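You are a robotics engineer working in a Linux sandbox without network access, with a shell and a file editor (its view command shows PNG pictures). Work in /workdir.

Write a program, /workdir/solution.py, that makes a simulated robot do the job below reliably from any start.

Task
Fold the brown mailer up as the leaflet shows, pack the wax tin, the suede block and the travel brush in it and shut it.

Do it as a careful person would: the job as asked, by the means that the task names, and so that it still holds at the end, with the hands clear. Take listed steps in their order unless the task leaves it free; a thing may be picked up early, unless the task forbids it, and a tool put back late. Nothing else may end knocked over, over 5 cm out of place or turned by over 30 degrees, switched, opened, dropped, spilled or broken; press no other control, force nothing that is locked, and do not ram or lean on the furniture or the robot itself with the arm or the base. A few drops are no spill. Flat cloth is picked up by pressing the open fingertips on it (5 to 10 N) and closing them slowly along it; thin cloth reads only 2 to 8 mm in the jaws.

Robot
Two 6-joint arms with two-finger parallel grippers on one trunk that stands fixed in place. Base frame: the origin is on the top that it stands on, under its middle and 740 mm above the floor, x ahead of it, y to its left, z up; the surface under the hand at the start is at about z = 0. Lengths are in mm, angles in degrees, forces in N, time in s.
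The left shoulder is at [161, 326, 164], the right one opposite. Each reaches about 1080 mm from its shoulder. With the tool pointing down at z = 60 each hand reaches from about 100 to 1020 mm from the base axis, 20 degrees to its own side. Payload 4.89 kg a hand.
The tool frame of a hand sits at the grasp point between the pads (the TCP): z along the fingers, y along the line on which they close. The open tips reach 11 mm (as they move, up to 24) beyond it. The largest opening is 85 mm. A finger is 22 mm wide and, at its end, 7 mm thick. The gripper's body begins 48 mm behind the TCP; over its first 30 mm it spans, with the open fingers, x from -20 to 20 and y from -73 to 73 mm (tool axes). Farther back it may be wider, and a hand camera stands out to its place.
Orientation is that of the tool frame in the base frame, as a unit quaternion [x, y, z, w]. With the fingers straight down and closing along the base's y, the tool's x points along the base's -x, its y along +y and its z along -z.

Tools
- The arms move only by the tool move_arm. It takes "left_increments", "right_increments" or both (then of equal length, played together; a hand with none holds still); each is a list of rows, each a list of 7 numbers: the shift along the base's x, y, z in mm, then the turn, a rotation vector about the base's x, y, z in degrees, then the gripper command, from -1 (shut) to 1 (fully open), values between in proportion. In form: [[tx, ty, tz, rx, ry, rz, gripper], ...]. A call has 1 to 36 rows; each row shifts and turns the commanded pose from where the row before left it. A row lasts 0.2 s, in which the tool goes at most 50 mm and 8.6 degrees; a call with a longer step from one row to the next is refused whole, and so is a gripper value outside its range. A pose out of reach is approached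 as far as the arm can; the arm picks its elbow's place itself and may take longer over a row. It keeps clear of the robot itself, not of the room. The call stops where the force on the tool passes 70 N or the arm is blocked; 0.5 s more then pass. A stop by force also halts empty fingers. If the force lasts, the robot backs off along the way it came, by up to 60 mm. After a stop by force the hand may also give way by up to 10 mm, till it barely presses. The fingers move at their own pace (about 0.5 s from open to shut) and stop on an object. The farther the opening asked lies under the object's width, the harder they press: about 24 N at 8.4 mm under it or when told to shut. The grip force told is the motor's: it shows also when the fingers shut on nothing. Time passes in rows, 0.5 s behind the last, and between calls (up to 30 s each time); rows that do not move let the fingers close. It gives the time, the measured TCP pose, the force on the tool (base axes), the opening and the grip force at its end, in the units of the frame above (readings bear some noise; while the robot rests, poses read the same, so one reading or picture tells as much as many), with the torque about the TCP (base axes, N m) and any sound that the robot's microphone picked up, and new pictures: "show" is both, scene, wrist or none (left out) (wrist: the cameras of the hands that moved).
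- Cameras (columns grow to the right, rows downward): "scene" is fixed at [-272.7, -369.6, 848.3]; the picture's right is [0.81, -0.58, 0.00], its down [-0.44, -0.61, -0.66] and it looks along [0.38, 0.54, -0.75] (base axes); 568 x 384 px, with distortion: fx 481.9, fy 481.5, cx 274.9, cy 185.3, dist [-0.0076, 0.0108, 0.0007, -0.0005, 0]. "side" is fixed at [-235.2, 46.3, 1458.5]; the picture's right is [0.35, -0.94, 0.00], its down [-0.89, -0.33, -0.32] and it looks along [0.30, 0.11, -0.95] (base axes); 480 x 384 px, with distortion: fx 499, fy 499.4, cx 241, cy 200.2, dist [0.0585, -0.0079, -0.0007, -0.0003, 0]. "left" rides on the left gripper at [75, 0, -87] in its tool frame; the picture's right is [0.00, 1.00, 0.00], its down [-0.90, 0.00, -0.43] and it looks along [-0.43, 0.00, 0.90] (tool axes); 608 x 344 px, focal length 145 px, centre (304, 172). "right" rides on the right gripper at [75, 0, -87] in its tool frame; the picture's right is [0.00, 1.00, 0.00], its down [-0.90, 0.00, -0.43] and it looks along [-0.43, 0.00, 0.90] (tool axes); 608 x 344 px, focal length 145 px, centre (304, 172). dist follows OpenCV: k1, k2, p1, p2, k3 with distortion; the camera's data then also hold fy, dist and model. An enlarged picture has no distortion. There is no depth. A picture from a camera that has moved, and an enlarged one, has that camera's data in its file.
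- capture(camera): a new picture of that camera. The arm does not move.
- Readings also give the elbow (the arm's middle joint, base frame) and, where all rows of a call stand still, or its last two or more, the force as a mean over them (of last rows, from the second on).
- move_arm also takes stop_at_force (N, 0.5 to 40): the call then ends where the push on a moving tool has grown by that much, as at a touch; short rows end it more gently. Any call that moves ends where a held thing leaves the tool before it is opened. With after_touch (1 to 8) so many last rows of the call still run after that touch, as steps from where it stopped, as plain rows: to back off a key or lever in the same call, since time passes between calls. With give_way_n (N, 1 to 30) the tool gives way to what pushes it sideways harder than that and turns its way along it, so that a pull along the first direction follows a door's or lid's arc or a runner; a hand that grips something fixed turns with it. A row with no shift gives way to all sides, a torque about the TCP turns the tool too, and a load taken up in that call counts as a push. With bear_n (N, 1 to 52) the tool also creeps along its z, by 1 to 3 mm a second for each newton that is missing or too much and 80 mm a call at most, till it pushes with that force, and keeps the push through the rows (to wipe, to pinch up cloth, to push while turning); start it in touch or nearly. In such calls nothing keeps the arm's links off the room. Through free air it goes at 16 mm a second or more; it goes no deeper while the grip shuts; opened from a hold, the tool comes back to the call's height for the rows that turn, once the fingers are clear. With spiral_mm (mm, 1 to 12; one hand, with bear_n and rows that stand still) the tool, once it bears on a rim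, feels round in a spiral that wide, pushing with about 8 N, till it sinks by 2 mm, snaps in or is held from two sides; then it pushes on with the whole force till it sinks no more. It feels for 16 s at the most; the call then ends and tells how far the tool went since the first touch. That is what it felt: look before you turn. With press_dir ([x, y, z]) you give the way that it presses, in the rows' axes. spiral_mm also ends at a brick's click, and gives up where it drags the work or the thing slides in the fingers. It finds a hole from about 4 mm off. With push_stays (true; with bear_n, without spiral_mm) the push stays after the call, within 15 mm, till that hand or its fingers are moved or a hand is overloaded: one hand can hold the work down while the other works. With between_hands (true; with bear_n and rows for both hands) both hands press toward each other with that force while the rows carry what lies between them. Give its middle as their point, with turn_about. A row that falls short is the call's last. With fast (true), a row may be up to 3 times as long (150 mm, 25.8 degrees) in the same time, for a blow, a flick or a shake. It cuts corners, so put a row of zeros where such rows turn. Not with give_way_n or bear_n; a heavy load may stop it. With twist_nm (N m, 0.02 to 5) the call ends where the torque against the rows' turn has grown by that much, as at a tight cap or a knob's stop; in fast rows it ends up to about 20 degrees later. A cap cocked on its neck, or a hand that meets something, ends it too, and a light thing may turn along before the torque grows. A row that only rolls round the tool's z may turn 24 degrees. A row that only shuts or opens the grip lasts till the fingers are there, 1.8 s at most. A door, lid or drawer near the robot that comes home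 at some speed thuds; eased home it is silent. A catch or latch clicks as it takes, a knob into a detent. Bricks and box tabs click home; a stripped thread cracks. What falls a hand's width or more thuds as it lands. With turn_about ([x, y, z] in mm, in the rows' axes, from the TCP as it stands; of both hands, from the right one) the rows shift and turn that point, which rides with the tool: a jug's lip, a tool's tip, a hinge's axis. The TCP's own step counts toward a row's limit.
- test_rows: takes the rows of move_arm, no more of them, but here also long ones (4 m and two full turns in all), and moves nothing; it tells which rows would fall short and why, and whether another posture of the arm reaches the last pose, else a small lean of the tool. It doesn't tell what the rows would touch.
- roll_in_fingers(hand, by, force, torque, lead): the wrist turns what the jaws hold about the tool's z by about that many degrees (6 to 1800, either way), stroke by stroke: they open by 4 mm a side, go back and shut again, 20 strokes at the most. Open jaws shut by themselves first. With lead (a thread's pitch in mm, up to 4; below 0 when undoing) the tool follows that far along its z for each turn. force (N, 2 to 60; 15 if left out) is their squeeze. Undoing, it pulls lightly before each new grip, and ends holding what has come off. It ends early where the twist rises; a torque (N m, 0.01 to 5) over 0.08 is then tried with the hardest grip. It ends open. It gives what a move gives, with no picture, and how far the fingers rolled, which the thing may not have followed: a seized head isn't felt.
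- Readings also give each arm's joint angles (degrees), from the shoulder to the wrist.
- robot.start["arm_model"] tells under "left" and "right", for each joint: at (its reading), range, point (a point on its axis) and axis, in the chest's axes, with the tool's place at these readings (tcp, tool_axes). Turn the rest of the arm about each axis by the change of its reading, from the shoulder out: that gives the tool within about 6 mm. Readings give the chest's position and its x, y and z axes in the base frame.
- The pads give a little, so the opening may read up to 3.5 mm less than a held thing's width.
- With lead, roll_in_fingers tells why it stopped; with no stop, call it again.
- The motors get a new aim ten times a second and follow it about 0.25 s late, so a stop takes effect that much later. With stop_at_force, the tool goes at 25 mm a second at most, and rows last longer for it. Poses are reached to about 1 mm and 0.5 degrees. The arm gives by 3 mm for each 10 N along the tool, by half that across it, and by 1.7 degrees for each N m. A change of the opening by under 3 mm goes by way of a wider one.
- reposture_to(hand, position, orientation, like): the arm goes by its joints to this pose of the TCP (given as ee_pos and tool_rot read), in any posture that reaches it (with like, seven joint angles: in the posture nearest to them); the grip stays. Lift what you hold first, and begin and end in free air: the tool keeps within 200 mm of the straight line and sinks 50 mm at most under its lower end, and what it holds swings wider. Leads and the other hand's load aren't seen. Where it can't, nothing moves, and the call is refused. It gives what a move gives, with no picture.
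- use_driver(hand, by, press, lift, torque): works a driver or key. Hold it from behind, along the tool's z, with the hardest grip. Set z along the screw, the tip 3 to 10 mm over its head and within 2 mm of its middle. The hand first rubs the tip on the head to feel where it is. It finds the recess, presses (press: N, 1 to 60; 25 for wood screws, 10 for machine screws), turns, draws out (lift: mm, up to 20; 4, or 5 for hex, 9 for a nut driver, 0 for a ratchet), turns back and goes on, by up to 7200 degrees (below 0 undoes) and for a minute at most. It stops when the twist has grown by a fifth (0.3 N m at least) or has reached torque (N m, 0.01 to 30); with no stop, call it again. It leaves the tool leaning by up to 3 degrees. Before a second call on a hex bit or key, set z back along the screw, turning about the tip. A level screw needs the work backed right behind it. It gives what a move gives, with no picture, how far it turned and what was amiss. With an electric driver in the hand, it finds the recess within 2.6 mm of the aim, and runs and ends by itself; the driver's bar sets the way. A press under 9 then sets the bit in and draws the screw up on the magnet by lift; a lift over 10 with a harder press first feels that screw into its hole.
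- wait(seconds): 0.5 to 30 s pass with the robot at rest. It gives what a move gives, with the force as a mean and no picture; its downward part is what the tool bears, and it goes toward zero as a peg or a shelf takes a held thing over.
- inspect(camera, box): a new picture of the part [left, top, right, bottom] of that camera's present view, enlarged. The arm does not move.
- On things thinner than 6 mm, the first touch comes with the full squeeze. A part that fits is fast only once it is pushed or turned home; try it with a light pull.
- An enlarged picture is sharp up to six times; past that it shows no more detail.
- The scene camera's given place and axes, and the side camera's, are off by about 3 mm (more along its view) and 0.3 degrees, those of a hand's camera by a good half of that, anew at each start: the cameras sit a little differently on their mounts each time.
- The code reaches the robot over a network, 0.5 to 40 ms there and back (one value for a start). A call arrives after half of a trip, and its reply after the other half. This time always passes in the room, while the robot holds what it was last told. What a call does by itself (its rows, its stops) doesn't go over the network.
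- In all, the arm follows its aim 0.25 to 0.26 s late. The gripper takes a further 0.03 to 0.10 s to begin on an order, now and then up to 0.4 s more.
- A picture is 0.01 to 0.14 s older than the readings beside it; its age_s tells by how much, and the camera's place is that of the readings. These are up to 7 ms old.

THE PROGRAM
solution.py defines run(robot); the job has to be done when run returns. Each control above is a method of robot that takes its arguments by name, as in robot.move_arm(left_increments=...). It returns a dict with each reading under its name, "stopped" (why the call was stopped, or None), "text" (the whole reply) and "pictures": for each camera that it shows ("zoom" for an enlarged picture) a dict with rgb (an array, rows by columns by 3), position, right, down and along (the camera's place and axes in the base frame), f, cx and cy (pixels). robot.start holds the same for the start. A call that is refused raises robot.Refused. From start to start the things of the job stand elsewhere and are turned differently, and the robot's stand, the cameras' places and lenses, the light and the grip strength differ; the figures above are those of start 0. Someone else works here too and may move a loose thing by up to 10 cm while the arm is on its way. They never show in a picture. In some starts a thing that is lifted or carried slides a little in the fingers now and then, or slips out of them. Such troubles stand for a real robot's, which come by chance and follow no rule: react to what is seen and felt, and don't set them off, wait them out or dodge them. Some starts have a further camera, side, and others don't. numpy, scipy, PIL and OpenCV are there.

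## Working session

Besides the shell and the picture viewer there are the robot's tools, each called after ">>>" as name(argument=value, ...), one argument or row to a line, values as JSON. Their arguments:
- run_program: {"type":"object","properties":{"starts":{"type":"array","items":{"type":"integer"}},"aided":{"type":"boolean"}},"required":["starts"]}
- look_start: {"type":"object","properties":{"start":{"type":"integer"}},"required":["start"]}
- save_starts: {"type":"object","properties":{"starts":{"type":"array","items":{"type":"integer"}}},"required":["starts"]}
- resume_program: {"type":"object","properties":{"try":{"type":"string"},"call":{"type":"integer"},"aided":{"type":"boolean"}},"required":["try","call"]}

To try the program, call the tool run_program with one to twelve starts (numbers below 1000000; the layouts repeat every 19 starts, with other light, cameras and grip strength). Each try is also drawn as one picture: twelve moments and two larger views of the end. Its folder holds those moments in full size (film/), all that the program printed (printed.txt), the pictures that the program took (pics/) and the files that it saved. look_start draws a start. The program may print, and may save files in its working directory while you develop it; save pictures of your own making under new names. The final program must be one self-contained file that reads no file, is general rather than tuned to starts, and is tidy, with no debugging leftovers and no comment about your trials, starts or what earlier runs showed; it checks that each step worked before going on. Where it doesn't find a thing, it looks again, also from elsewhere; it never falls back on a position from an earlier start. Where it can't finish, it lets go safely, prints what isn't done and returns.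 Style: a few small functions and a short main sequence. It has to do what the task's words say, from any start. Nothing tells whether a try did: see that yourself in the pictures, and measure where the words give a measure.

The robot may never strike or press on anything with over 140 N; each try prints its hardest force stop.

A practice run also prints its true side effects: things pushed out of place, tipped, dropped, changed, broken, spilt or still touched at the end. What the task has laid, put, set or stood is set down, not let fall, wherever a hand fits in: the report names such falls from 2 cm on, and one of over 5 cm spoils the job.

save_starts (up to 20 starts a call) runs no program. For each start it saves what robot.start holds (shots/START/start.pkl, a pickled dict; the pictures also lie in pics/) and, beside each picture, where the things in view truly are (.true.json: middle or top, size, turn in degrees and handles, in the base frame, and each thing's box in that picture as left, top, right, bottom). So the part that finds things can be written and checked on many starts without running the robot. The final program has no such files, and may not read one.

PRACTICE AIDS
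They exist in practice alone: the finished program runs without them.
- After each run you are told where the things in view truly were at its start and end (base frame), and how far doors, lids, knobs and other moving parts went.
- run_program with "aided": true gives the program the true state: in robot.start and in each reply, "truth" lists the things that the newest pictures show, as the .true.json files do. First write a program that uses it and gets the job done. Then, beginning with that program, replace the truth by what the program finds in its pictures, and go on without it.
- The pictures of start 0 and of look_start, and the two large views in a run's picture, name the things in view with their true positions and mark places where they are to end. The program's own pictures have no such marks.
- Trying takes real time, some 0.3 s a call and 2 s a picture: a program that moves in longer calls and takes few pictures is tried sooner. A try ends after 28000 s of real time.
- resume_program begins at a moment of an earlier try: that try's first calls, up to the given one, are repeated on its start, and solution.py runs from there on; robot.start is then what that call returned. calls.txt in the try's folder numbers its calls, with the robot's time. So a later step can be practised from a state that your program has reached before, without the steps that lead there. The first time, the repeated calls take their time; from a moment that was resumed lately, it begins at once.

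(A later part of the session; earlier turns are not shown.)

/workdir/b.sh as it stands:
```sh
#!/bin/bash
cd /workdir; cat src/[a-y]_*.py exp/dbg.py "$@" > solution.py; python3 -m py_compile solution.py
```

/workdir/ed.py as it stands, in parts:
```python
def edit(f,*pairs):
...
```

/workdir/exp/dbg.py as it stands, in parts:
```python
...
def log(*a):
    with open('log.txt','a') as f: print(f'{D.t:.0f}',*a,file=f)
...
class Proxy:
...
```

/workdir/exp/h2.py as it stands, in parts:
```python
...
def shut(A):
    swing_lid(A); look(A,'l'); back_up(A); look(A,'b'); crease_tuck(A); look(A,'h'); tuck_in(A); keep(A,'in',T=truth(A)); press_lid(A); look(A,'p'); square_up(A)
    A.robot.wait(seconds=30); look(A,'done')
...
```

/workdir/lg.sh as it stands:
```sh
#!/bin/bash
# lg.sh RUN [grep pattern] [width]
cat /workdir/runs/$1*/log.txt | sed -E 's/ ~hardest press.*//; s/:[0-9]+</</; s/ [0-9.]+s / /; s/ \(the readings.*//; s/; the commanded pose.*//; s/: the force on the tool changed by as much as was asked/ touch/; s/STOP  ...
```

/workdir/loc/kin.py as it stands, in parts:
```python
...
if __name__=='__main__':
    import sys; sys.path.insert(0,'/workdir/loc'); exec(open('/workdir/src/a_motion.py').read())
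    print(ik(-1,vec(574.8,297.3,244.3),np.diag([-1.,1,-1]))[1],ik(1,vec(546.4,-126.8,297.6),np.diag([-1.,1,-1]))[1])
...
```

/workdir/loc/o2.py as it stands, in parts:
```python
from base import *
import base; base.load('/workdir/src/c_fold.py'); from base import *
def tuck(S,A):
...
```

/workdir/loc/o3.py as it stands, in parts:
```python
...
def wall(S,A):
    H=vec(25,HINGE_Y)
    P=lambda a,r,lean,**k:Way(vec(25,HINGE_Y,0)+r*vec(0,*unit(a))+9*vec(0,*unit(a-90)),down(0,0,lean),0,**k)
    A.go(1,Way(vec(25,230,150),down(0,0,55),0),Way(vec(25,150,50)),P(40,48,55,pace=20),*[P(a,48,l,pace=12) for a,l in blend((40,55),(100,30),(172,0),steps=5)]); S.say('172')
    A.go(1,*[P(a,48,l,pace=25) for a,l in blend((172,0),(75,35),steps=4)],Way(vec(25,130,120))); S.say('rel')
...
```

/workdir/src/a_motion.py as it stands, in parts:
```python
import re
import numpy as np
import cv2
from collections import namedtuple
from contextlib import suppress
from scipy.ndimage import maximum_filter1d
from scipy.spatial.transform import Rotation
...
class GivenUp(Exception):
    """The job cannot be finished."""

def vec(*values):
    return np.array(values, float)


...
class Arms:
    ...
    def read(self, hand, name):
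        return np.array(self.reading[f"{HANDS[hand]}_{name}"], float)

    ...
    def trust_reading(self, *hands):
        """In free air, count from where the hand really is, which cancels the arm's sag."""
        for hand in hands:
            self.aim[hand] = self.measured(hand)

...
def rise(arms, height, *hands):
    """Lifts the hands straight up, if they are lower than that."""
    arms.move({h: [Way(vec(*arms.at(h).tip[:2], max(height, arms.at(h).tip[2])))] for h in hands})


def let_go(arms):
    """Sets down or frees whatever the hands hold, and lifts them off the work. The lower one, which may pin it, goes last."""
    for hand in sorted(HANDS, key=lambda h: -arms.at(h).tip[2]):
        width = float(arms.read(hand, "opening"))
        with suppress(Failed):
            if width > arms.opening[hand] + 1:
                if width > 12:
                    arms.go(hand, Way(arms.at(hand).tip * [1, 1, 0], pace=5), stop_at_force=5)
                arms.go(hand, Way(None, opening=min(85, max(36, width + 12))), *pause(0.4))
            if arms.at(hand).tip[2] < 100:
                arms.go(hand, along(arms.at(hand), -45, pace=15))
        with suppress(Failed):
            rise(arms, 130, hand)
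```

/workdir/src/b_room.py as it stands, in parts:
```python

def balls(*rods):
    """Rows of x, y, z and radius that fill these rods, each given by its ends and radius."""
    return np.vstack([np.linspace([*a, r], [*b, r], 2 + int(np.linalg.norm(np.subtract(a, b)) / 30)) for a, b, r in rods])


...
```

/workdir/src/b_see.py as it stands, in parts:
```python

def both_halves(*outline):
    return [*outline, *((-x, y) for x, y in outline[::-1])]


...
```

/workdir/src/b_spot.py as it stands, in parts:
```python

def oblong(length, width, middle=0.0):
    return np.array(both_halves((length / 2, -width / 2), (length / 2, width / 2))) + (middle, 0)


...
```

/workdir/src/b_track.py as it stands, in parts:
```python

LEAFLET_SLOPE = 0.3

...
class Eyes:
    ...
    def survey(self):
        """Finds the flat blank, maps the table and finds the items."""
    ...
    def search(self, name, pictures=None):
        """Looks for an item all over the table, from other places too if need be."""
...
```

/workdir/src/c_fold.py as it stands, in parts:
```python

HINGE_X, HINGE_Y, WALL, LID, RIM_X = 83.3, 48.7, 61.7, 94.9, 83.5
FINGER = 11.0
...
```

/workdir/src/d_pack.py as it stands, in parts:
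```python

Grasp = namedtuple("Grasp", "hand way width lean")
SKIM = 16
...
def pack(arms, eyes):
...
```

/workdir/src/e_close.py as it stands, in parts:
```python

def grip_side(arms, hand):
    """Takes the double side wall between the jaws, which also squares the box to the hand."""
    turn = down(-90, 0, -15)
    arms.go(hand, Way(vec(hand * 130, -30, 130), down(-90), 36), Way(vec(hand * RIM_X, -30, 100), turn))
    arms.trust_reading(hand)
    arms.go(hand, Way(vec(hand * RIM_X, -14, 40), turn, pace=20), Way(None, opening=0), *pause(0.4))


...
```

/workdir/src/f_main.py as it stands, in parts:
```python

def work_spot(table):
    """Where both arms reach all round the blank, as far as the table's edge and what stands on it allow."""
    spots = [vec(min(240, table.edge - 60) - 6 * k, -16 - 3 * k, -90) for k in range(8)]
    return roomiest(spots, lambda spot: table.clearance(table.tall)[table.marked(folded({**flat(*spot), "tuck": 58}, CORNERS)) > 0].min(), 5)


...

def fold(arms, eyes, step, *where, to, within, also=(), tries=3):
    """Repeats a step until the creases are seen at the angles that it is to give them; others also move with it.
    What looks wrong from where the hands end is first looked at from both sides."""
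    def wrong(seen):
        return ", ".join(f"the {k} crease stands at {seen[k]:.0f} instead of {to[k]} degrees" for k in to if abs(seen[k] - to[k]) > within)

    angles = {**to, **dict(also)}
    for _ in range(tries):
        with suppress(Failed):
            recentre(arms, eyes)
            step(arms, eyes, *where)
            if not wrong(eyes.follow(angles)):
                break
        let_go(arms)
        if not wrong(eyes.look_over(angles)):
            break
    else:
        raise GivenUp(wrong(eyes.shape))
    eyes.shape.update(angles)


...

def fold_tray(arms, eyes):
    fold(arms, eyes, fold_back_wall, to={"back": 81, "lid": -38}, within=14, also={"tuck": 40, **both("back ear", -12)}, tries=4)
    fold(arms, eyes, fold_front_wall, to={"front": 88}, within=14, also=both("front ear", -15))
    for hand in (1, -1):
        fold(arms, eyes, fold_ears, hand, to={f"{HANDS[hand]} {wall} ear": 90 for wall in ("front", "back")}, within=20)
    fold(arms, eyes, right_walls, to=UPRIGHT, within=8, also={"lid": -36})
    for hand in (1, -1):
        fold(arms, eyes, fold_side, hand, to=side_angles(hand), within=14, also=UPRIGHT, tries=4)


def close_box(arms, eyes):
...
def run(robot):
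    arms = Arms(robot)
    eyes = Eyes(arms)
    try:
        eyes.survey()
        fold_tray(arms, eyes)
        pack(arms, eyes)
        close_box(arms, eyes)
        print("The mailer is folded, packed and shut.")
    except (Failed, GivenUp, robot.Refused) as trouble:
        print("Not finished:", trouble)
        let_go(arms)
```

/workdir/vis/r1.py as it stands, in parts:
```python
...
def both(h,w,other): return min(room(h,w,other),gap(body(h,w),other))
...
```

```bash
cd /workdir && cat > exp/inject.py <<'EOF'

import os
START=int(os.getcwd().split('start')[-1])
# (leg's last wall angle, rows played before the fake stop)
PLAN={437:(107,13),456:(107,21),475:(12,7),494:(45,4),513:(153,4),532:(153,9)}[START]
class I: armed=False; done=False
_lead=lead
def lead(arms,start,leg,seconds,slipped=0):
    I.armed=(leg[-1][0]==PLAN[0] and not I.done)
    return _lead(arms,start,leg,seconds,slipped)
_mv=Proxy.move_arm
def _move(s,**kw):
    if I.armed:
        I.armed=False; I.done=True; log('INJECT rows',len(kw['right_increments']))
        r=dict(_mv(s,right_increments=kw['right_increments'][:PLAN[1]])); r['stopped']=f'stopped in row {PLAN[1]}: injected'; return r
    return _mv(s,**kw)
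Proxy.move_arm=_move
def fold_tray(arms,eyes):
    fold(arms, eyes, fold_back_wall, to={"back": 81, "lid": -38}, within=14, also={"tuck": 40, **both("back ear", -12)}, tries=4)
    raise GivenUp('exp')
EOF
./b.sh exp/inject.py; python3 -c "print([s%19 for s in (437,456,475,494,513,532)])"
```

```text
[0, 0, 0, 0, 0, 0]
```

```bash
cd /workdir && sed -i 's/437:/435:/; s/456:/454:/; s/475:/473:/; s/494:/436:/; s/513:/455:/; s/532:/474:/' exp/inject.py && ./b.sh exp/inject.py && grep -n PLAN= solution.py
```

```text
1707:PLAN={435:(107,13),454:(107,21),473:(12,7),436:(45,4),455:(153,4),474:(153,9)}[START]
```

>>> run_program(
  starts=[435,454,473,436,455,474],
  aided=true,
)

```text
start 435: the program ran to its end; ended at 198 s after 116 calls; force stops 1, the hardest at 70 N; side effects: none; picture: runs/060_start435/film.png
truly, at the start (base frame, mm): brown mailer middle [170.0, -51.0, 1.0], turned -98.0 degrees; wax tin middle [170.0, -331.0, 9.0], turned -122.0 degrees; brown mailer inside top [174.0, -51.0, 2.0], turned -98.0 degrees; suede block middle [19.0, 195.0, 8.0], turned 42.0 degrees; travel brush middle [317.0, -308.0, 11.0], turned 89.0 degrees; brown mailer tuck flap middle [401.0, -85.0, 1.0], turned to -0.0 degrees (shut 90.0, open 0.0); brown mailer lid middle [326.0, -74.0, 1.0], turned to -0.0 degrees (shut 90.0, open 0.0); brown mailer left lid wing middle [342.0, 25.0, 1.0], turned to 0.0 degrees (shut 90.0, open 0.0); brown mailer back wall middle [249.0, -63.0, 1.0], turned to -0.0 degrees (shut 90.0, open 0.0); brown mailer right lid wing middle [312.0, -173.0, 1.0], turned to 0.0 degrees (shut 90.0, open 0.0); brown mailer left back ear middle [262.0, 41.0, 1.0], turned to 0.0 degrees (shut 90.0, open 0.0); brown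 mailer right back ear middle [232.0, -166.0, 1.0], turned to 0.0 degrees (shut 90.0, open 0.0); brown mailer left outer wall middle [187.0, 65.0, 1.0], turned to -0.0 degrees (shut 90.0, open 0.0); brown mailer left wall top middle [192.0, 98.0, 1.0], turned to -0.0 degrees (shut 90.0, open 0.0); brown mailer right outer wall middle [153.0, -167.0, 1.0], turned to -0.0 degrees (shut 90.0, open 0.0); brown mailer left inner wall middle [197.0, 130.0, 1.0], turned to -0.0 degrees (shut 90.0, open 0.0)
truly, at the end (base frame, mm): brown mailer middle [242.0, -17.0, 1.0], turned -90.0 degrees; wax tin middle [170.0, -331.0, 9.0], turned -122.0 degrees; brown mailer inside top [246.0, -17.0, 2.0], turned -90.0 degrees; suede block middle [19.0, 195.0, 8.0], turned 42.0 degrees; travel brush middle [317.0, -308.0, 11.0], turned 89.0 degrees; brown mailer lid middle [335.0, -17.0, 96.0], turned to -35.0 degrees (shut 90.0, open 0.0); brown mailer right lid wing middle [335.0, -118.0, 96.0], turned to 0.4 degrees (shut 90.0, open 0.0); brown mailer front wall middle [163.0, -17.0, 2.0], turned to 1.3 degrees (shut 90.0, open 0.0); brown mailer back wall middle [296.0, -17.0, 32.0], turned to 80.4 degrees (shut 90.0, open 0.0); brown mailer left lid wing middle [335.0, 83.0, 96.0], turned to 0.2 degrees (shut 90.0, open 0.0); brown mailer tuck flap middle [372.0, -17.0, 157.0], turned to 35.8 degrees (shut 90.0, open 0.0); brown mailer left front ear middle [165.0, 88.0, 2.0], turned to 0.2 degrees (shut 90.0, open 0.0); brown mailer left back ear middle [300.0, 87.0, 29.0], turned to -10.7 degrees (shut 90.0, open 0.0); brown mailer left outer wall middle [243.0, 100.0, 1.0], turned to 0.1 degrees (shut 90.0, open 0.0); brown mailer right back ear middle [299.0, -121.0,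 29.0], turned to -10.7 degrees (shut 90.0, open 0.0); brown mailer right front ear middle [165.0, -121.0, 2.0], turned to 0.2 degrees (shut 90.0, open 0.0)
truly, parts that move: brown mailer tuck flap turns from 90 (shut) to 0 (open) degrees: -0 at the start, -0 to 59.6 on the way, 35.8 at the end; brown mailer lid turns from 90 (shut) to 0 (open) degrees: -0 at the start, -73.1 to 5.6 on the way, -35 at the end; brown mailer left lid wing turns from 90 (shut) to 0 (open) degrees: 0 at the start, 0 to 0.3 on the way, 0.2 at the end; brown mailer back wall turns from 90 (shut) to 0 (open) degrees: -0 at the start, -0.1 to 148.5 on the way, 80.4 at the end; brown mailer right lid wing turns from 90 (shut) to 0 (open) degrees: 0 at the start, 0 to 0.4 on the way, 0.4 at the end; brown mailer left back ear turns from 90 (shut) to 0 (open) degrees: 0 at the start, -25.6 to 0.2 on the way, -10.7 at the end; brown mailer right back ear turns from 90 (shut) to 0 (open) degrees: 0 at the start, -25.6 to 0.6 on the way, -10.7 at the end; brown mailer left outer wall turns from 90 (shut) to 0 (open) degrees: -0 at the start, -0 to 0.3 on the way, 0.1 at the end
Not finished: exp

start 454: the program ran to its end; ended at 198 s after 120 calls; force stops 0; side effects: none; picture: runs/060_start454/film.png
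truly, at the start (base frame, mm): brown mailer middle [170.0, -51.0, 1.0], turned -98.0 degrees; wax tin middle [170.0, -331.0, 9.0], turned -122.0 degrees; brown mailer inside top [174.0, -51.0, 2.0], turned -98.0 degrees; suede block middle [19.0, 195.0, 8.0], turned 42.0 degrees; travel brush middle [317.0, -308.0, 11.0], turned 89.0 degrees; brown mailer tuck flap middle [401.0, -85.0, 1.0], turned to -0.0 degrees (shut 90.0, open 0.0); brown mailer lid middle [326.0, -74.0, 1.0], turned to -0.0 degrees (shut 90.0, open 0.0); brown mailer left lid wing middle [342.0, 25.0, 1.0], turned to 0.0 degrees (shut 90.0, open 0.0); brown mailer right lid wing middle [312.0, -173.0, 1.0], turned to 0.0 degrees (shut 90.0, open 0.0); brown mailer back wall middle [249.0, -63.0, 1.0], turned to -0.0 degrees (shut 90.0, open 0.0); brown mailer left back ear middle [262.0, 41.0, 1.0], turned to 0.0 degrees (shut 90.0, open 0.0); brown mailer right back ear middle [232.0, -166.0, 1.0], turned to 0.0 degrees (shut 90.0, open 0.0)
truly, at the end (base frame, mm): brown mailer middle [244.0, -17.0, 1.0], turned -90.0 degrees; wax tin middle [421.0, -240.0, 9.0], turned 89.0 degrees; brown mailer inside top [248.0, -17.0, 2.0], turned -90.0 degrees; suede block middle [320.0, 260.0, 8.0], turned 134.0 degrees; travel brush middle [317.0, -308.0, 11.0], turned 89.0 degrees; brown mailer lid middle [337.0, -17.0, 95.0], turned to -37.5 degrees (shut 90.0, open 0.0); brown mailer right lid wing middle [337.0, -117.0, 95.0], turned to 0.4 degrees (shut 90.0, open 0.0); brown mailer back wall middle [297.0, -17.0, 32.0], turned to 80.8 degrees (shut 90.0, open 0.0); brown mailer front wall middle [165.0, -17.0, 2.0], turned to 1.2 degrees (shut 90.0, open 0.0); brown mailer left lid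 wing middle [337.0, 84.0, 95.0], turned to 0.2 degrees (shut 90.0, open 0.0); brown mailer tuck flap middle [375.0, -17.0, 155.0], turned to 38.4 degrees (shut 90.0, open 0.0); brown mailer left front ear middle [166.0, 88.0, 2.0], turned to 0.3 degrees (shut 90.0, open 0.0); brown mailer left back ear middle [302.0, 87.0, 29.0], turned to -12.2 degrees (shut 90.0, open 0.0); brown mailer left outer wall middle [244.0, 100.0, 1.0], turned to 0.1 degrees (shut 90.0, open 0.0); brown mailer right back ear middle [301.0, -121.0, 29.0], turned to -12.2 degrees (shut 90.0, open 0.0); brown mailer right front ear middle [166.0, -121.0, 2.0], turned to 0.2 degrees (shut 90.0, open 0.0)
truly, parts that move: brown mailer tuck flap turns from 90 (shut) to 0 (open) degrees: -0 at the start, -0 to 59.1 on the way, 38.4 at the end; brown mailer lid turns from 90 (shut) to 0 (open) degrees: -0 at the start, -77.6 to 4.8 on the way, -37.5 at the end; brown mailer left lid wing turns from 90 (shut) to 0 (open) degrees: 0 at the start, 0 to 0.2 on the way, 0.2 at the end; brown mailer right lid wing turns from 90 (shut) to 0 (open) degrees: 0 at the start, 0 to 0.4 on the way, 0.4 at the end; brown mailer back wall turns from 90 (shut) to 0 (open) degrees: -0 at the start, -0.1 to 149.3 on the way, 80.8 at the end; brown mailer left back ear turns from 90 (shut) to 0 (open) degrees: 0 at the start, -27.7 to 0.2 on the way, -12.2 at the end; brown mailer right back ear turns from 90 (shut) to 0 (open) degrees: 0 at the start, -27.7 to 0.4 on the way, -12.2 at the end; brown mailer left inner wall turns from 90 (shut) to 0 (open) degrees: -0 at the start, -0 to -0 on the way, -0 at the end
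Not finished: exp

start 473: the program ran to its end; ended at 167 s after 97 calls; force stops 0; side effects: none; picture: runs/060_start473/film.png
truly, at the start (base frame, mm): brown mailer middle [170.0, -51.0, 1.0], turned -98.0 degrees; wax tin middle [170.0, -331.0, 9.0], turned -122.0 degrees; brown mailer inside top [174.0, -51.0, 2.0], turned -98.0 degrees; suede block middle [19.0, 195.0, 8.0], turned 42.0 degrees; travel brush middle [317.0, -308.0, 11.0], turned 89.0 degrees; brown mailer tuck flap middle [401.0, -85.0, 1.0], turned to -0.0 degrees (shut 90.0, open 0.0); brown mailer lid middle [326.0, -74.0, 1.0], turned to -0.0 degrees (shut 90.0, open 0.0); brown mailer left lid wing middle [342.0, 25.0, 1.0], turned to 0.0 degrees (shut 90.0, open 0.0); brown mailer right lid wing middle [312.0, -173.0, 1.0], turned to 0.0 degrees (shut 90.0, open 0.0); brown mailer back wall middle [249.0, -62.0, 1.0], turned to -0.0 degrees (shut 90.0, open 0.0); brown mailer left back ear middle [262.0, 41.0, 1.0], turned to 0.0 degrees (shut 90.0, open 0.0); brown mailer right back ear middle [232.0, -166.0, 1.0], turned to 0.0 degrees (shut 90.0, open 0.0); brown mailer left outer wall middle [187.0, 65.0, 1.0], turned to -0.0 degrees (shut 90.0, open 0.0); brown mailer left wall top middle [192.0, 98.0, 1.0], turned to -0.0 degrees (shut 90.0, open 0.0); brown mailer left inner wall middle [197.0, 130.0, 1.0], turned to -0.0 degrees (shut 90.0, open 0.0); brown mailer right outer wall middle [153.0, -167.0, 1.0], turned to -0.0 degrees (shut 90.0, open 0.0)
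truly, at the end (base frame, mm): brown mailer middle [238.0, -16.0, 1.0], turned -90.0 degrees; wax tin middle [420.0, -240.0, 9.0], turned 90.0 degrees; brown mailer inside top [242.0, -16.0, 2.0], turned -90.0 degrees; suede block middle [19.0, 195.0, 8.0], turned 42.0 degrees; travel brush middle [317.0, -308.0, 11.0], turned 89.0 degrees; brown mailer lid middle [329.0, -16.0, 96.0], turned to -36.6 degrees (shut 90.0, open 0.0); brown mailer right lid wing middle [329.0, -116.0, 96.0], turned to 0.4 degrees (shut 90.0, open 0.0); brown mailer front wall middle [159.0, -16.0, 2.0], turned to 1.2 degrees (shut 90.0, open 0.0); brown mailer back wall middle [291.0, -16.0, 32.0], turned to 81.4 degrees (shut 90.0, open 0.0); brown mailer left lid wing middle [329.0, 85.0, 96.0], turned to 0.2 degrees (shut 90.0, open 0.0); brown mailer left front ear middle [160.0, 89.0, 2.0], turned to 0.1 degrees (shut 90.0, open 0.0); brown mailer tuck flap middle [366.0, -16.0, 157.0], turned to 37.7 degrees (shut 90.0, open 0.0); brown mailer left back ear middle [295.0, 88.0, 29.0], turned to -12.5 degrees (shut 90.0, open 0.0); brown mailer left outer wall middle [238.0, 101.0, 1.0], turned to 0.0 degrees (shut 90.0, open 0.0); brown mailer right back ear middle [295.0, -120.0, 29.0], turned to -12.5 degrees (shut 90.0, open 0.0); brown mailer right front ear middle [160.0, -120.0, 2.0], turned to 0.2 degrees (shut 90.0, open 0.0)
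truly, parts that move: brown mailer tuck flap turns from 90 (shut) to 0 (open) degrees: -0 at the start, -0 to 59.1 on the way, 37.7 at the end; brown mailer lid turns from 90 (shut) to 0 (open) degrees: -0 at the start, -75.2 to 4.1 on the way, -36.6 at the end; brown mailer left lid wing turns from 90 (shut) to 0 (open) degrees: 0 at the start, 0 to 0.2 on the way, 0.2 at the end; brown mailer right lid wing turns from 90 (shut) to 0 (open) degrees: 0 at the start, 0 to 0.4 on the way, 0.4 at the end; brown mailer back wall turns from 90 (shut) to 0 (open) degrees: -0 at the start, -0.1 to 150 on the way, 81.4 at the end; brown mailer left back ear turns from 90 (shut) to 0 (open) degrees: 0 at the start, -27.7 to 0.2 on the way, -12.5 at the end; brown mailer right back ear turns from 90 (shut) to 0 (open) degrees: 0 at the start, -27.7 to 0.4 on the way, -12.5 at the end; brown mailer left outer wall turns from 90 (shut) to 0 (open) degrees: -0 at the start, -0 to 0.2 on the way, 0 at the end
Not finished: exp

start 436: the program ran to its end; ended at 187 s after 108 calls; force stops 0; side effects: none; picture: runs/060_start436/film.png
truly, at the start (base frame, mm): brown mailer middle [163.0, 87.0, 1.0], turned -98.0 degrees; wax tin middle [214.0, -307.0, 9.0], turned 135.0 degrees; brown mailer inside top [167.0, 87.0, 2.0], turned -98.0 degrees; suede block middle [220.0, 367.0, 8.0], turned -56.0 degrees; travel brush middle [356.0, -197.0, 11.0], turned -60.0 degrees; mailer leaflet middle [459.0, 447.0, 133.0], turned -94.0 degrees; brown mailer left lid wing middle [334.0, 165.0, 1.0], turned to 0.0 degrees (shut 90.0, open 0.0); brown mailer tuck flap middle [394.0, 55.0, 1.0], turned to -0.0 degrees (shut 90.0, open 0.0); brown mailer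 lid middle [320.0, 65.0, 1.0], turned to -0.0 degrees (shut 90.0, open 0.0); brown mailer right lid wing middle [306.0, -34.0, 1.0], turned to 0.0 degrees (shut 90.0, open 0.0); brown mailer left back ear middle [255.0, 180.0, 1.0], turned to 0.0 degrees (shut 90.0, open 0.0); brown mailer back wall middle [242.0, 76.0, 1.0], turned to -0.0 degrees (shut 90.0, open 0.0); brown mailer left inner wall middle [189.0, 268.0, 1.0], turned to -0.0 degrees (shut 90.0, open 0.0); brown mailer left wall top middle [184.0, 236.0, 1.0], turned to -0.0 degrees (shut 90.0, open 0.0); brown mailer left outer wall middle [179.0, 203.0, 1.0], turned to -0.0 degrees (shut 90.0, open 0.0); brown mailer right back ear middle [226.0, -27.0, 1.0], turned to 0.0 degrees (shut 90.0, open 0.0)
truly, at the end (base frame, mm): brown mailer middle [240.0, -15.0, 1.0], turned -90.0 degrees; wax tin middle [214.0, -307.0, 9.0], turned 135.0 degrees; suede block middle [220.0, 367.0, 8.0], turned -56.0 degrees; travel brush middle [340.0, -298.0, 11.0], turned 90.0 degrees; brown mailer lid middle [334.0, -15.0, 93.0], turned to -39.6 degrees (shut 90.0, open 0.0); brown mailer back wall middle [294.0, -15.0, 32.0], turned to 80.7 degrees (shut 90.0, open 0.0); brown mailer right lid wing middle [335.0, -115.0, 94.0], turned to 0.5 degrees (shut 90.0, open 0.0); brown mailer front wall middle [161.0, -16.0, 2.0], turned to 1.2 degrees (shut 90.0, open 0.0); brown mailer left lid wing middle [334.0, 86.0, 94.0], turned to 0.4 degrees (shut 90.0, open 0.0); brown mailer left front ear middle [162.0, 89.0, 2.0], turned to 0.2 degrees (shut 90.0, open 0.0); brown mailer tuck flap middle [374.0, -14.0, 152.0], turned to 39.6 degrees (shut 90.0, open 0.0); brown mailer left back ear middle [297.0, 89.0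, 29.0], turned to -12.3 degrees (shut 90.0, open 0.0); brown mailer left outer wall middle [239.0, 102.0, 1.0], turned to 0.0 degrees (shut 90.0, open 0.0); brown mailer right back ear middle [298.0, -119.0, 29.0], turned to -12.3 degrees (shut 90.0, open 0.0); brown mailer right front ear middle [163.0, -120.0, 2.0], turned to 0.1 degrees (shut 90.0, open 0.0); brown mailer left wall top middle [239.0, 135.0, 1.0], turned to -0.0 degrees (shut 90.0, open 0.0)
truly, parts that move: brown mailer left lid wing turns from 90 (shut) to 0 (open) degrees: 0 at the start, 0 to 0.4 on the way, 0.4 at the end; brown mailer tuck flap turns from 90 (shut) to 0 (open) degrees: -0 at the start, -0 to 58.9 on the way, 39.6 at the end; brown mailer lid turns from 90 (shut) to 0 (open) degrees: -0 at the start, -76.2 to 4.1 on the way, -39.6 at the end; brown mailer right lid wing turns from 90 (shut) to 0 (open) degrees: 0 at the start, 0 to 0.5 on the way, 0.5 at the end; brown mailer left back ear turns from 90 (shut) to 0 (open) degrees: 0 at the start, -27.7 to 0.4 on the way, -12.3 at the end; brown mailer back wall turns from 90 (shut) to 0 (open) degrees: -0 at the start, -0.1 to 149.7 on the way, 80.7 at the end; brown mailer left inner wall turns from 90 (shut) to 0 (open) degrees: -0 at the start, -0 to -0 on the way, 0 at the end; brown mailer left wall top turns from 90 (shut) to 0 (open) degrees: -0 at the start, -0 to -0 on the way, -0 at the end
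Not finished: exp

start 455: the program ran to its end; ended at 188 s after 109 calls; force stops 0; side effects: none; picture: runs/060_start455/film.png
truly, at the start (base frame, mm): brown mailer middle [163.0, 87.0, 1.0], turned -98.0 degrees; wax tin middle [214.0, -307.0, 9.0], turned 135.0 degrees; brown mailer inside top [167.0, 87.0, 2.0], turned -98.0 degrees; suede block middle [220.0, 367.0, 8.0], turned -56.0 degrees; travel brush middle [356.0, -197.0, 11.0], turned -60.0 degrees; mailer leaflet middle [459.0, 447.0, 133.0], turned -94.0 degrees; brown mailer tuck flap middle [394.0, 55.0, 1.0], turned to -0.0 degrees (shut 90.0, open 0.0); brown mailer right lid wing middle [306.0, -34.0, 1.0], turned to 0.0 degrees (shut 90.0, open 0.0); brown mailer lid middle [320.0, 65.0, 1.0], turned to -0.0 degrees (shut 90.0, open 0.0); brown mailer left lid wing middle [334.0, 165.0, 1.0], turned to 0.0 degrees (shut 90.0, open 0.0); brown mailer right back ear middle [226.0, -27.0, 1.0], turned to 0.0 degrees (shut 90.0, open 0.0)
truly, at the end (base frame, mm): brown mailer middle [242.0, -17.0, 1.0], turned -90.0 degrees; wax tin middle [214.0, -307.0, 9.0], turned 135.0 degrees; brown mailer inside top [246.0, -17.0, 2.0], turned -90.0 degrees; suede block middle [220.0, 367.0, 8.0], turned -56.0 degrees; travel brush middle [340.0, -296.0, 11.0], turned 90.0 degrees; brown mailer lid middle [337.0, -16.0, 92.0], turned to -41.9 degrees (shut 90.0, open 0.0); brown mailer back wall middle [295.0, -16.0, 32.0], turned to 81.4 degrees (shut 90.0, open 0.0); brown mailer right lid wing middle [338.0, -116.0, 93.0], turned to 0.5 degrees (shut 90.0, open 0.0); brown mailer front wall middle [163.0, -17.0, 2.0], turned to 1.3 degrees (shut 90.0, open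 0.0); brown mailer left lid wing middle [336.0, 85.0, 93.0], turned to 0.3 degrees (shut 90.0, open 0.0); brown mailer left front ear middle [164.0, 87.0, 2.0], turned to 0.2 degrees (shut 90.0, open 0.0); brown mailer tuck flap middle [378.0, -16.0, 150.0], turned to 40.7 degrees (shut 90.0, open 0.0); brown mailer left back ear middle [299.0, 88.0, 29.0], turned to -12.7 degrees (shut 90.0, open 0.0); brown mailer left outer wall middle [241.0, 100.0, 1.0], turned to 0.0 degrees (shut 90.0, open 0.0); brown mailer right back ear middle [301.0, -120.0, 29.0], turned to -12.7 degrees (shut 90.0, open 0.0); brown mailer right front ear middle [165.0, -122.0, 2.0], turned to 0.3 degrees (shut 90.0, open 0.0)
truly, parts that move: brown mailer tuck flap turns from 90 (shut) to 0 (open) degrees: -0 at the start, -0 to 63.3 on the way, 40.7 at the end; brown mailer right lid wing turns from 90 (shut) to 0 (open) degrees: 0 at the start, 0 to 0.5 on the way, 0.5 at the end; brown mailer lid turns from 90 (shut) to 0 (open) degrees: -0 at the start, -76.7 to 4.1 on the way, -41.9 at the end; brown mailer left lid wing turns from 90 (shut) to 0 (open) degrees: 0 at the start, 0 to 0.3 on the way, 0.3 at the end; brown mailer right back ear turns from 90 (shut) to 0 (open) degrees: 0 at the start, -28.4 to 0.4 on the way, -12.7 at the end; brown mailer left back ear turns from 90 (shut) to 0 (open) degrees: 0 at the start, -28.4 to 0.3 on the way, -12.7 at the end; brown mailer back wall turns from 90 (shut) to 0 (open) degrees: -0 at the start, -0.1 to 150.6 on the way, 81.4 at the end; brown mailer left outer wall turns from 90 (shut) to 0 (open) degrees: -0 at the start, -0 to 0.4 on the way, 0 at the end
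Not finished: exp

start 474: the program ran to its end; ended at 167 s after 98 calls; force stops 0; side effects: none; picture: runs/060_start474/film.png
truly, at the start (base frame, mm): brown mailer middle [163.0, 87.0, 1.0], turned -98.0 degrees; wax tin middle [214.0, -307.0, 9.0], turned 135.0 degrees; brown mailer inside top [167.0, 87.0, 2.0], turned -98.0 degrees; suede block middle [220.0, 367.0, 8.0], turned -56.0 degrees; travel brush middle [356.0, -197.0, 11.0], turned -60.0 degrees; mailer leaflet middle [459.0, 447.0, 133.0], turned -94.0 degrees; brown mailer left lid wing middle [334.0, 165.0, 1.0], turned to 0.0 degrees (shut 90.0, open 0.0); brown mailer tuck flap middle [394.0, 55.0, 1.0], turned to -0.0 degrees (shut 90.0, open 0.0); brown mailer left back ear middle [255.0, 180.0, 1.0], turned to 0.0 degrees (shut 90.0, open 0.0); brown mailer lid middle [320.0, 65.0, 1.0], turned to -0.0 degrees (shut 90.0, open 0.0); brown mailer right lid wing middle [306.0, -34.0, 1.0], turned to 0.0 degrees (shut 90.0, open 0.0); brown mailer left inner wall middle [189.0, 268.0, 1.0], turned to -0.0 degrees (shut 90.0, open 0.0); brown mailer left wall top middle [184.0, 236.0, 1.0], turned to -0.0 degrees (shut 90.0, open 0.0); brown mailer back wall middle [242.0, 76.0, 1.0], turned to -0.0 degrees (shut 90.0, open 0.0); brown mailer left outer wall middle [179.0, 203.0, 1.0], turned to -0.0 degrees (shut 90.0, open 0.0)
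truly, at the end (base frame, mm): brown mailer middle [242.0, -16.0, 1.0], turned -90.0 degrees; wax tin middle [214.0, -307.0, 9.0], turned 135.0 degrees; brown mailer inside top [246.0, -16.0, 2.0], turned -90.0 degrees; suede block middle [220.0, 367.0, 8.0], turned -56.0 degrees; travel brush middle [340.0, -298.0, 11.0], turned 90.0 degrees; brown mailer lid middle [332.0, -16.0, 96.0], turned to -36.1 degrees (shut 90.0, open 0.0); brown mailer right lid wing middle [332.0, -116.0, 97.0], turned to 0.4 degrees (shut 90.0, open 0.0); brown mailer front wall middle [163.0, -16.0, 2.0], turned to 1.3 degrees (shut 90.0, open 0.0); brown mailer back wall middle [295.0, -16.0, 32.0], turned to 81.7 degrees (shut 90.0, open 0.0); brown mailer left lid wing middle [332.0, 85.0, 97.0], turned to 0.3 degrees (shut 90.0, open 0.0); brown mailer left front ear middle [164.0, 89.0, 2.0], turned to 0.2 degrees (shut 90.0, open 0.0); brown mailer tuck flap middle [368.0, -16.0, 158.0], turned to 37.8 degrees (shut 90.0, open 0.0); brown mailer left back ear middle [299.0, 88.0, 29.0], turned to -12.4 degrees (shut 90.0, open 0.0); brown mailer left outer wall middle [242.0, 101.0, 1.0], turned to 0.0 degrees (shut 90.0, open 0.0); brown mailer right back ear middle [299.0, -120.0, 29.0], turned to -12.4 degrees (shut 90.0, open 0.0); brown mailer right front ear middle [164.0, -120.0, 2.0], turned to 0.2 degrees (shut 90.0, open 0.0)
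truly, parts that move: brown mailer left lid wing turns from 90 (shut) to 0 (open) degrees: 0 at the start, 0 to 0.3 on the way, 0.3 at the end; brown mailer tuck flap turns from 90 (shut) to 0 (open) degrees: -0 at the start, -0 to 59.4 on the way, 37.8 at the end; brown mailer left back ear turns from 90 (shut) to 0 (open) degrees: 0 at the start, -27.7 to 0.3 on the way, -12.4 at the end; brown mailer lid turns from 90 (shut) to 0 (open) degrees: -0 at the start, -75.5 to 4 on the way, -36.1 at the end; brown mailer right lid wing turns from 90 (shut) to 0 (open) degrees: 0 at the start, 0 to 0.4 on the way, 0.4 at the end; brown mailer left inner wall turns from 90 (shut) to 0 (open) degrees: -0 at the start, -0 to -0 on the way, 0 at the end; brown mailer left wall top turns from 90 (shut) to 0 (open) degrees: -0 at the start, -0 to -0 on the way, -0 at the end; brown mailer back wall turns from 90 (shut) to 0 (open) degrees: -0 at the start, -0.1 to 150.2 on the way, 81.7 at the end
Not finished: exp
```

```bash
cd /workdir && ./lg.sh 060_start435 'STOP|FAILED' 200; echo; ls -d runs/04[4-9]* runs/05* | wc -l; cat runs/04[4-9]*/log.txt runs/05*/log.txt runs/060*/log.txt | grep STOP | grep -v "changed by as much\|injected" | sed -E 's/^[0-9]+ +c[0-9]+ ([a-z_]+):[0-9]+<([a-z_]+).*STOP stopped( in row ([0-9]+))?[^:]*: (.{0,32}).*/\1<\2 \5 r\4/' | sort | awk '{k=$0; sub(/ r[0-9]*$/,"",k); n[k]++; r[k]=r[k]" "$NF} END{for(k in n) print n[k],k,r[k]}' | sort -rn | cut -c1-200
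```

```text
68 FAILED lead<lead stopped in row 13: injected
95   c58 press<grab_flap L[26 132 5] e[-0.9 -2.8 -8.7] STOP row 1 (left hand): the force on the tool passed its limit at 70 N
95 FAILED press<grab_flap stopped in row 1 (left hand): the force on the tool passed its limit at 70 N

102
8 pick<transfer the arm was blocked (arm near th  r16 r17 r18 r18 r20 r22 r26 r30
7 set_down<transfer the held thing left the tool; th  r1 r11 r23 r27 r31 r4 r7
4 release_tuck<fold_back_wall the force on the tool passed its  r1 r1 r1 r1
3 sweep_ear<fold_ear the force on the tool passed its  r12 r32 r8
3 roll_side<fold_side the held thing left the tool; th  r27 r27 r27
3 catch_edge<lift_flap the force on the tool passed its  r4 r4 r5
2 roll_side<roll_side the force on the tool passed its  r25 r4
2 release_tuck<release_tuck the force on the tool passed its  r1 r1
2 push_till_click<roll_side the held thing left the tool; th  r3 r3
1 slide_blank<fetch_blank the force on the tool passed its  r9
1 roll_side<fold_side the force on the tool passed its  r26
1 push_home<roll_side the force on the tool passed its  r2
1 press<hold_floor the force on the tool passed its  r2
1 press<grab_flap the force on the tool passed its  r1
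1 lead<lead_over the force on the tool passed its  r13
1 close_on<close_on the force on the tool passed its  r14
```

```bash
cd /workdir && cp -r src src_060 && cat > /tmp/e1.py <<'EOF'
from ed import edit
edit('a_motion.py',
('''import re
import numpy as np
import cv2
from collections import namedtuple
from contextlib import suppress
from scipy''','''"""Folds the brown mailer, packs the wax tin, the suede block and the travel brush in it, and shuts it.

The cameras on the hands fit a model of the mailer to what they see. The hands move in the mailer's own frame:
its origin lies in the middle of the floor, y points toward the lid, and x toward the right side wall.
Creases are bent past square and held there, since card springs back. Lengths are in mm, angles in degrees.
"""
import re
from collections import namedtuple
from contextlib import suppress

import cv2
import numpy as np
from scipy'''),
('''def vec(*values):''','''# ---- Moving the hands ----

def vec(*values):'''),
('''        with suppress(Failed):
            rise(arms, 130, hand)
''','''        with suppress(Failed):
            rise(arms, 130, hand)
        arms.trust_reading(hand)
'''))
for f,first,title in (('b_room.py','def balls(','Room for the arms'),('b_see.py','def both_halves(',"The mailer's model, and fitting it to pictures"),
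    ('b_spot.py','def oblong(','Finding things on the table'),('b_track.py','LEAFLET_SLOPE = ','Keeping track of the scene'),
    ('c_fold.py','HINGE_X, HINGE_Y, WALL, LID, RIM_X =','Folding the tray'),('d_pack.py','Grasp = namedtuple','Moving and packing the items'),
    ('e_close.py','def grip_side(','Shutting the lid'),('f_main.py','def work_spot(','Bringing the mailer to where both arms reach it')):
    edit(f,(first,f'# ---- {title} ----\n\n'+first))
edit('f_main.py',
('def fold(arms, eyes, step,','# ---- The job ----\n\ndef fold(arms, eyes, step,'),
('''def fold_tray(arms, eyes):
''','''def fold_tray(arms, eyes):
    eyes.survey()
'''),
('''    try:
        eyes.survey()
        fold_tray(arms, eyes)
        pack(arms, eyes)
        close_box(arms, eyes)
        print("The mailer is folded, packed and shut.")
    except (Failed, GivenUp, robot.Refused) as trouble:
        print("Not finished:", trouble)
        let_go(arms)
''','''    to_do = {"folding the mailer": fold_tray, "packing it": pack, "shutting it": close_box}
    try:
        for name in list(to_do):
            to_do[name](arms, eyes)
            del to_do[name]
        print("The mailer is folded, packed and shut.")
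    except (Failed, GivenUp, robot.Refused) as trouble:
        print(f"Not done: {', '.join(to_do)} ({trouble}).")
        let_go(arms)
'''))
EOF
PYTHONPATH=. python3 /tmp/e1.py && cat src/[a-y]_*.py > solution.py && python3 -m py_compile solution.py && (python3 -m pyflakes solution.py 2>&1 | head); python3 - <<'EOF'
import ast,re,collections
s=open('/workdir/solution.py').read(); t=ast.parse(s)
names=[n.name for n in ast.walk(t) if isinstance(n,(ast.FunctionDef,ast.ClassDef))]+[x.id for n in t.body if isinstance(n,ast.Assign) for x in ast.walk(n.targets[0]) if isinstance(x,ast.Name)]
print('unused',[n for n in names if len(re.findall(r'\b'+n+r'\b',s))<2])
print(len(s.splitlines()),'lines; longest',max(map(len,s.splitlines())),'; funcs',sum(isinstance(n,ast.FunctionDef) for n in ast.walk(t)), 'longest func',sorted(((n.end_lineno-n.lineno+1,n.name) for n in ast.walk(t) if isinstance(n,ast.FunctionDef)))[-5:])
print([l.strip() for l in s.splitlines() if re.search(r'start \d|trial|debug|open\(|truth',l)])
EOF
tail -42 solution.py
```

```text
python3.13: No module named pyflakes
unused ['run']
1639 lines; longest 172 ; funcs 190 longest func [(19, 'fold'), (19, 'lead_over'), (20, 'pick'), (23, 'move'), (27, 'fetch_blank')]
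[]
            break
    else:
        raise GivenUp(wrong(eyes.shape))
    eyes.shape.update(angles)


def both(part, angle):
    return {f"{side} {part}": angle for side in HANDS.values()}


def fold_tray(arms, eyes):
    eyes.survey()
    fold(arms, eyes, fold_back_wall, to={"back": 81, "lid": -38}, within=14, also={"tuck": 40, **both("back ear", -12)}, tries=4)
    fold(arms, eyes, fold_front_wall, to={"front": 88}, within=14, also=both("front ear", -15))
    for hand in (1, -1):
        fold(arms, eyes, fold_ears, hand, to={f"{HANDS[hand]} {wall} ear": 90 for wall in ("front", "back")}, within=20)
    fold(arms, eyes, right_walls, to=UPRIGHT, within=8, also={"lid": -36})
    for hand in (1, -1):
        fold(arms, eyes, fold_side, hand, to=side_angles(hand), within=14, also=UPRIGHT, tries=4)


def close_box(arms, eyes):
    for hand in (1, -1):
        fold(arms, eyes, fold_wing, hand, to={f"{HANDS[hand]} wing": 92}, within=25, also={"lid": -9, "back": 85, "tuck": 38})
    fold(arms, eyes, swing_lid, to={"lid": 37}, within=14, also={"tuck": 45, "back": 90})
    fold(arms, eyes, crease_tuck, to={"tuck": 62}, within=11)
    fold(arms, eyes, shut_lid, to={"lid": 90, "tuck": 90}, within=13, tries=4)
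    fold(arms, eyes, square_up, to={"lid": 90}, within=13, tries=1)


def run(robot):
    arms = Arms(robot)
    eyes = Eyes(arms)
    to_do = {"folding the mailer": fold_tray, "packing it": pack, "shutting it": close_box}
    try:
        for name in list(to_do):
            to_do[name](arms, eyes)
            del to_do[name]
        print("The mailer is folded, packed and shut.")
    except (Failed, GivenUp, robot.Refused) as trouble:
        print(f"Not done: {', '.join(to_do)} ({trouble}).")
        let_go(arms)
```

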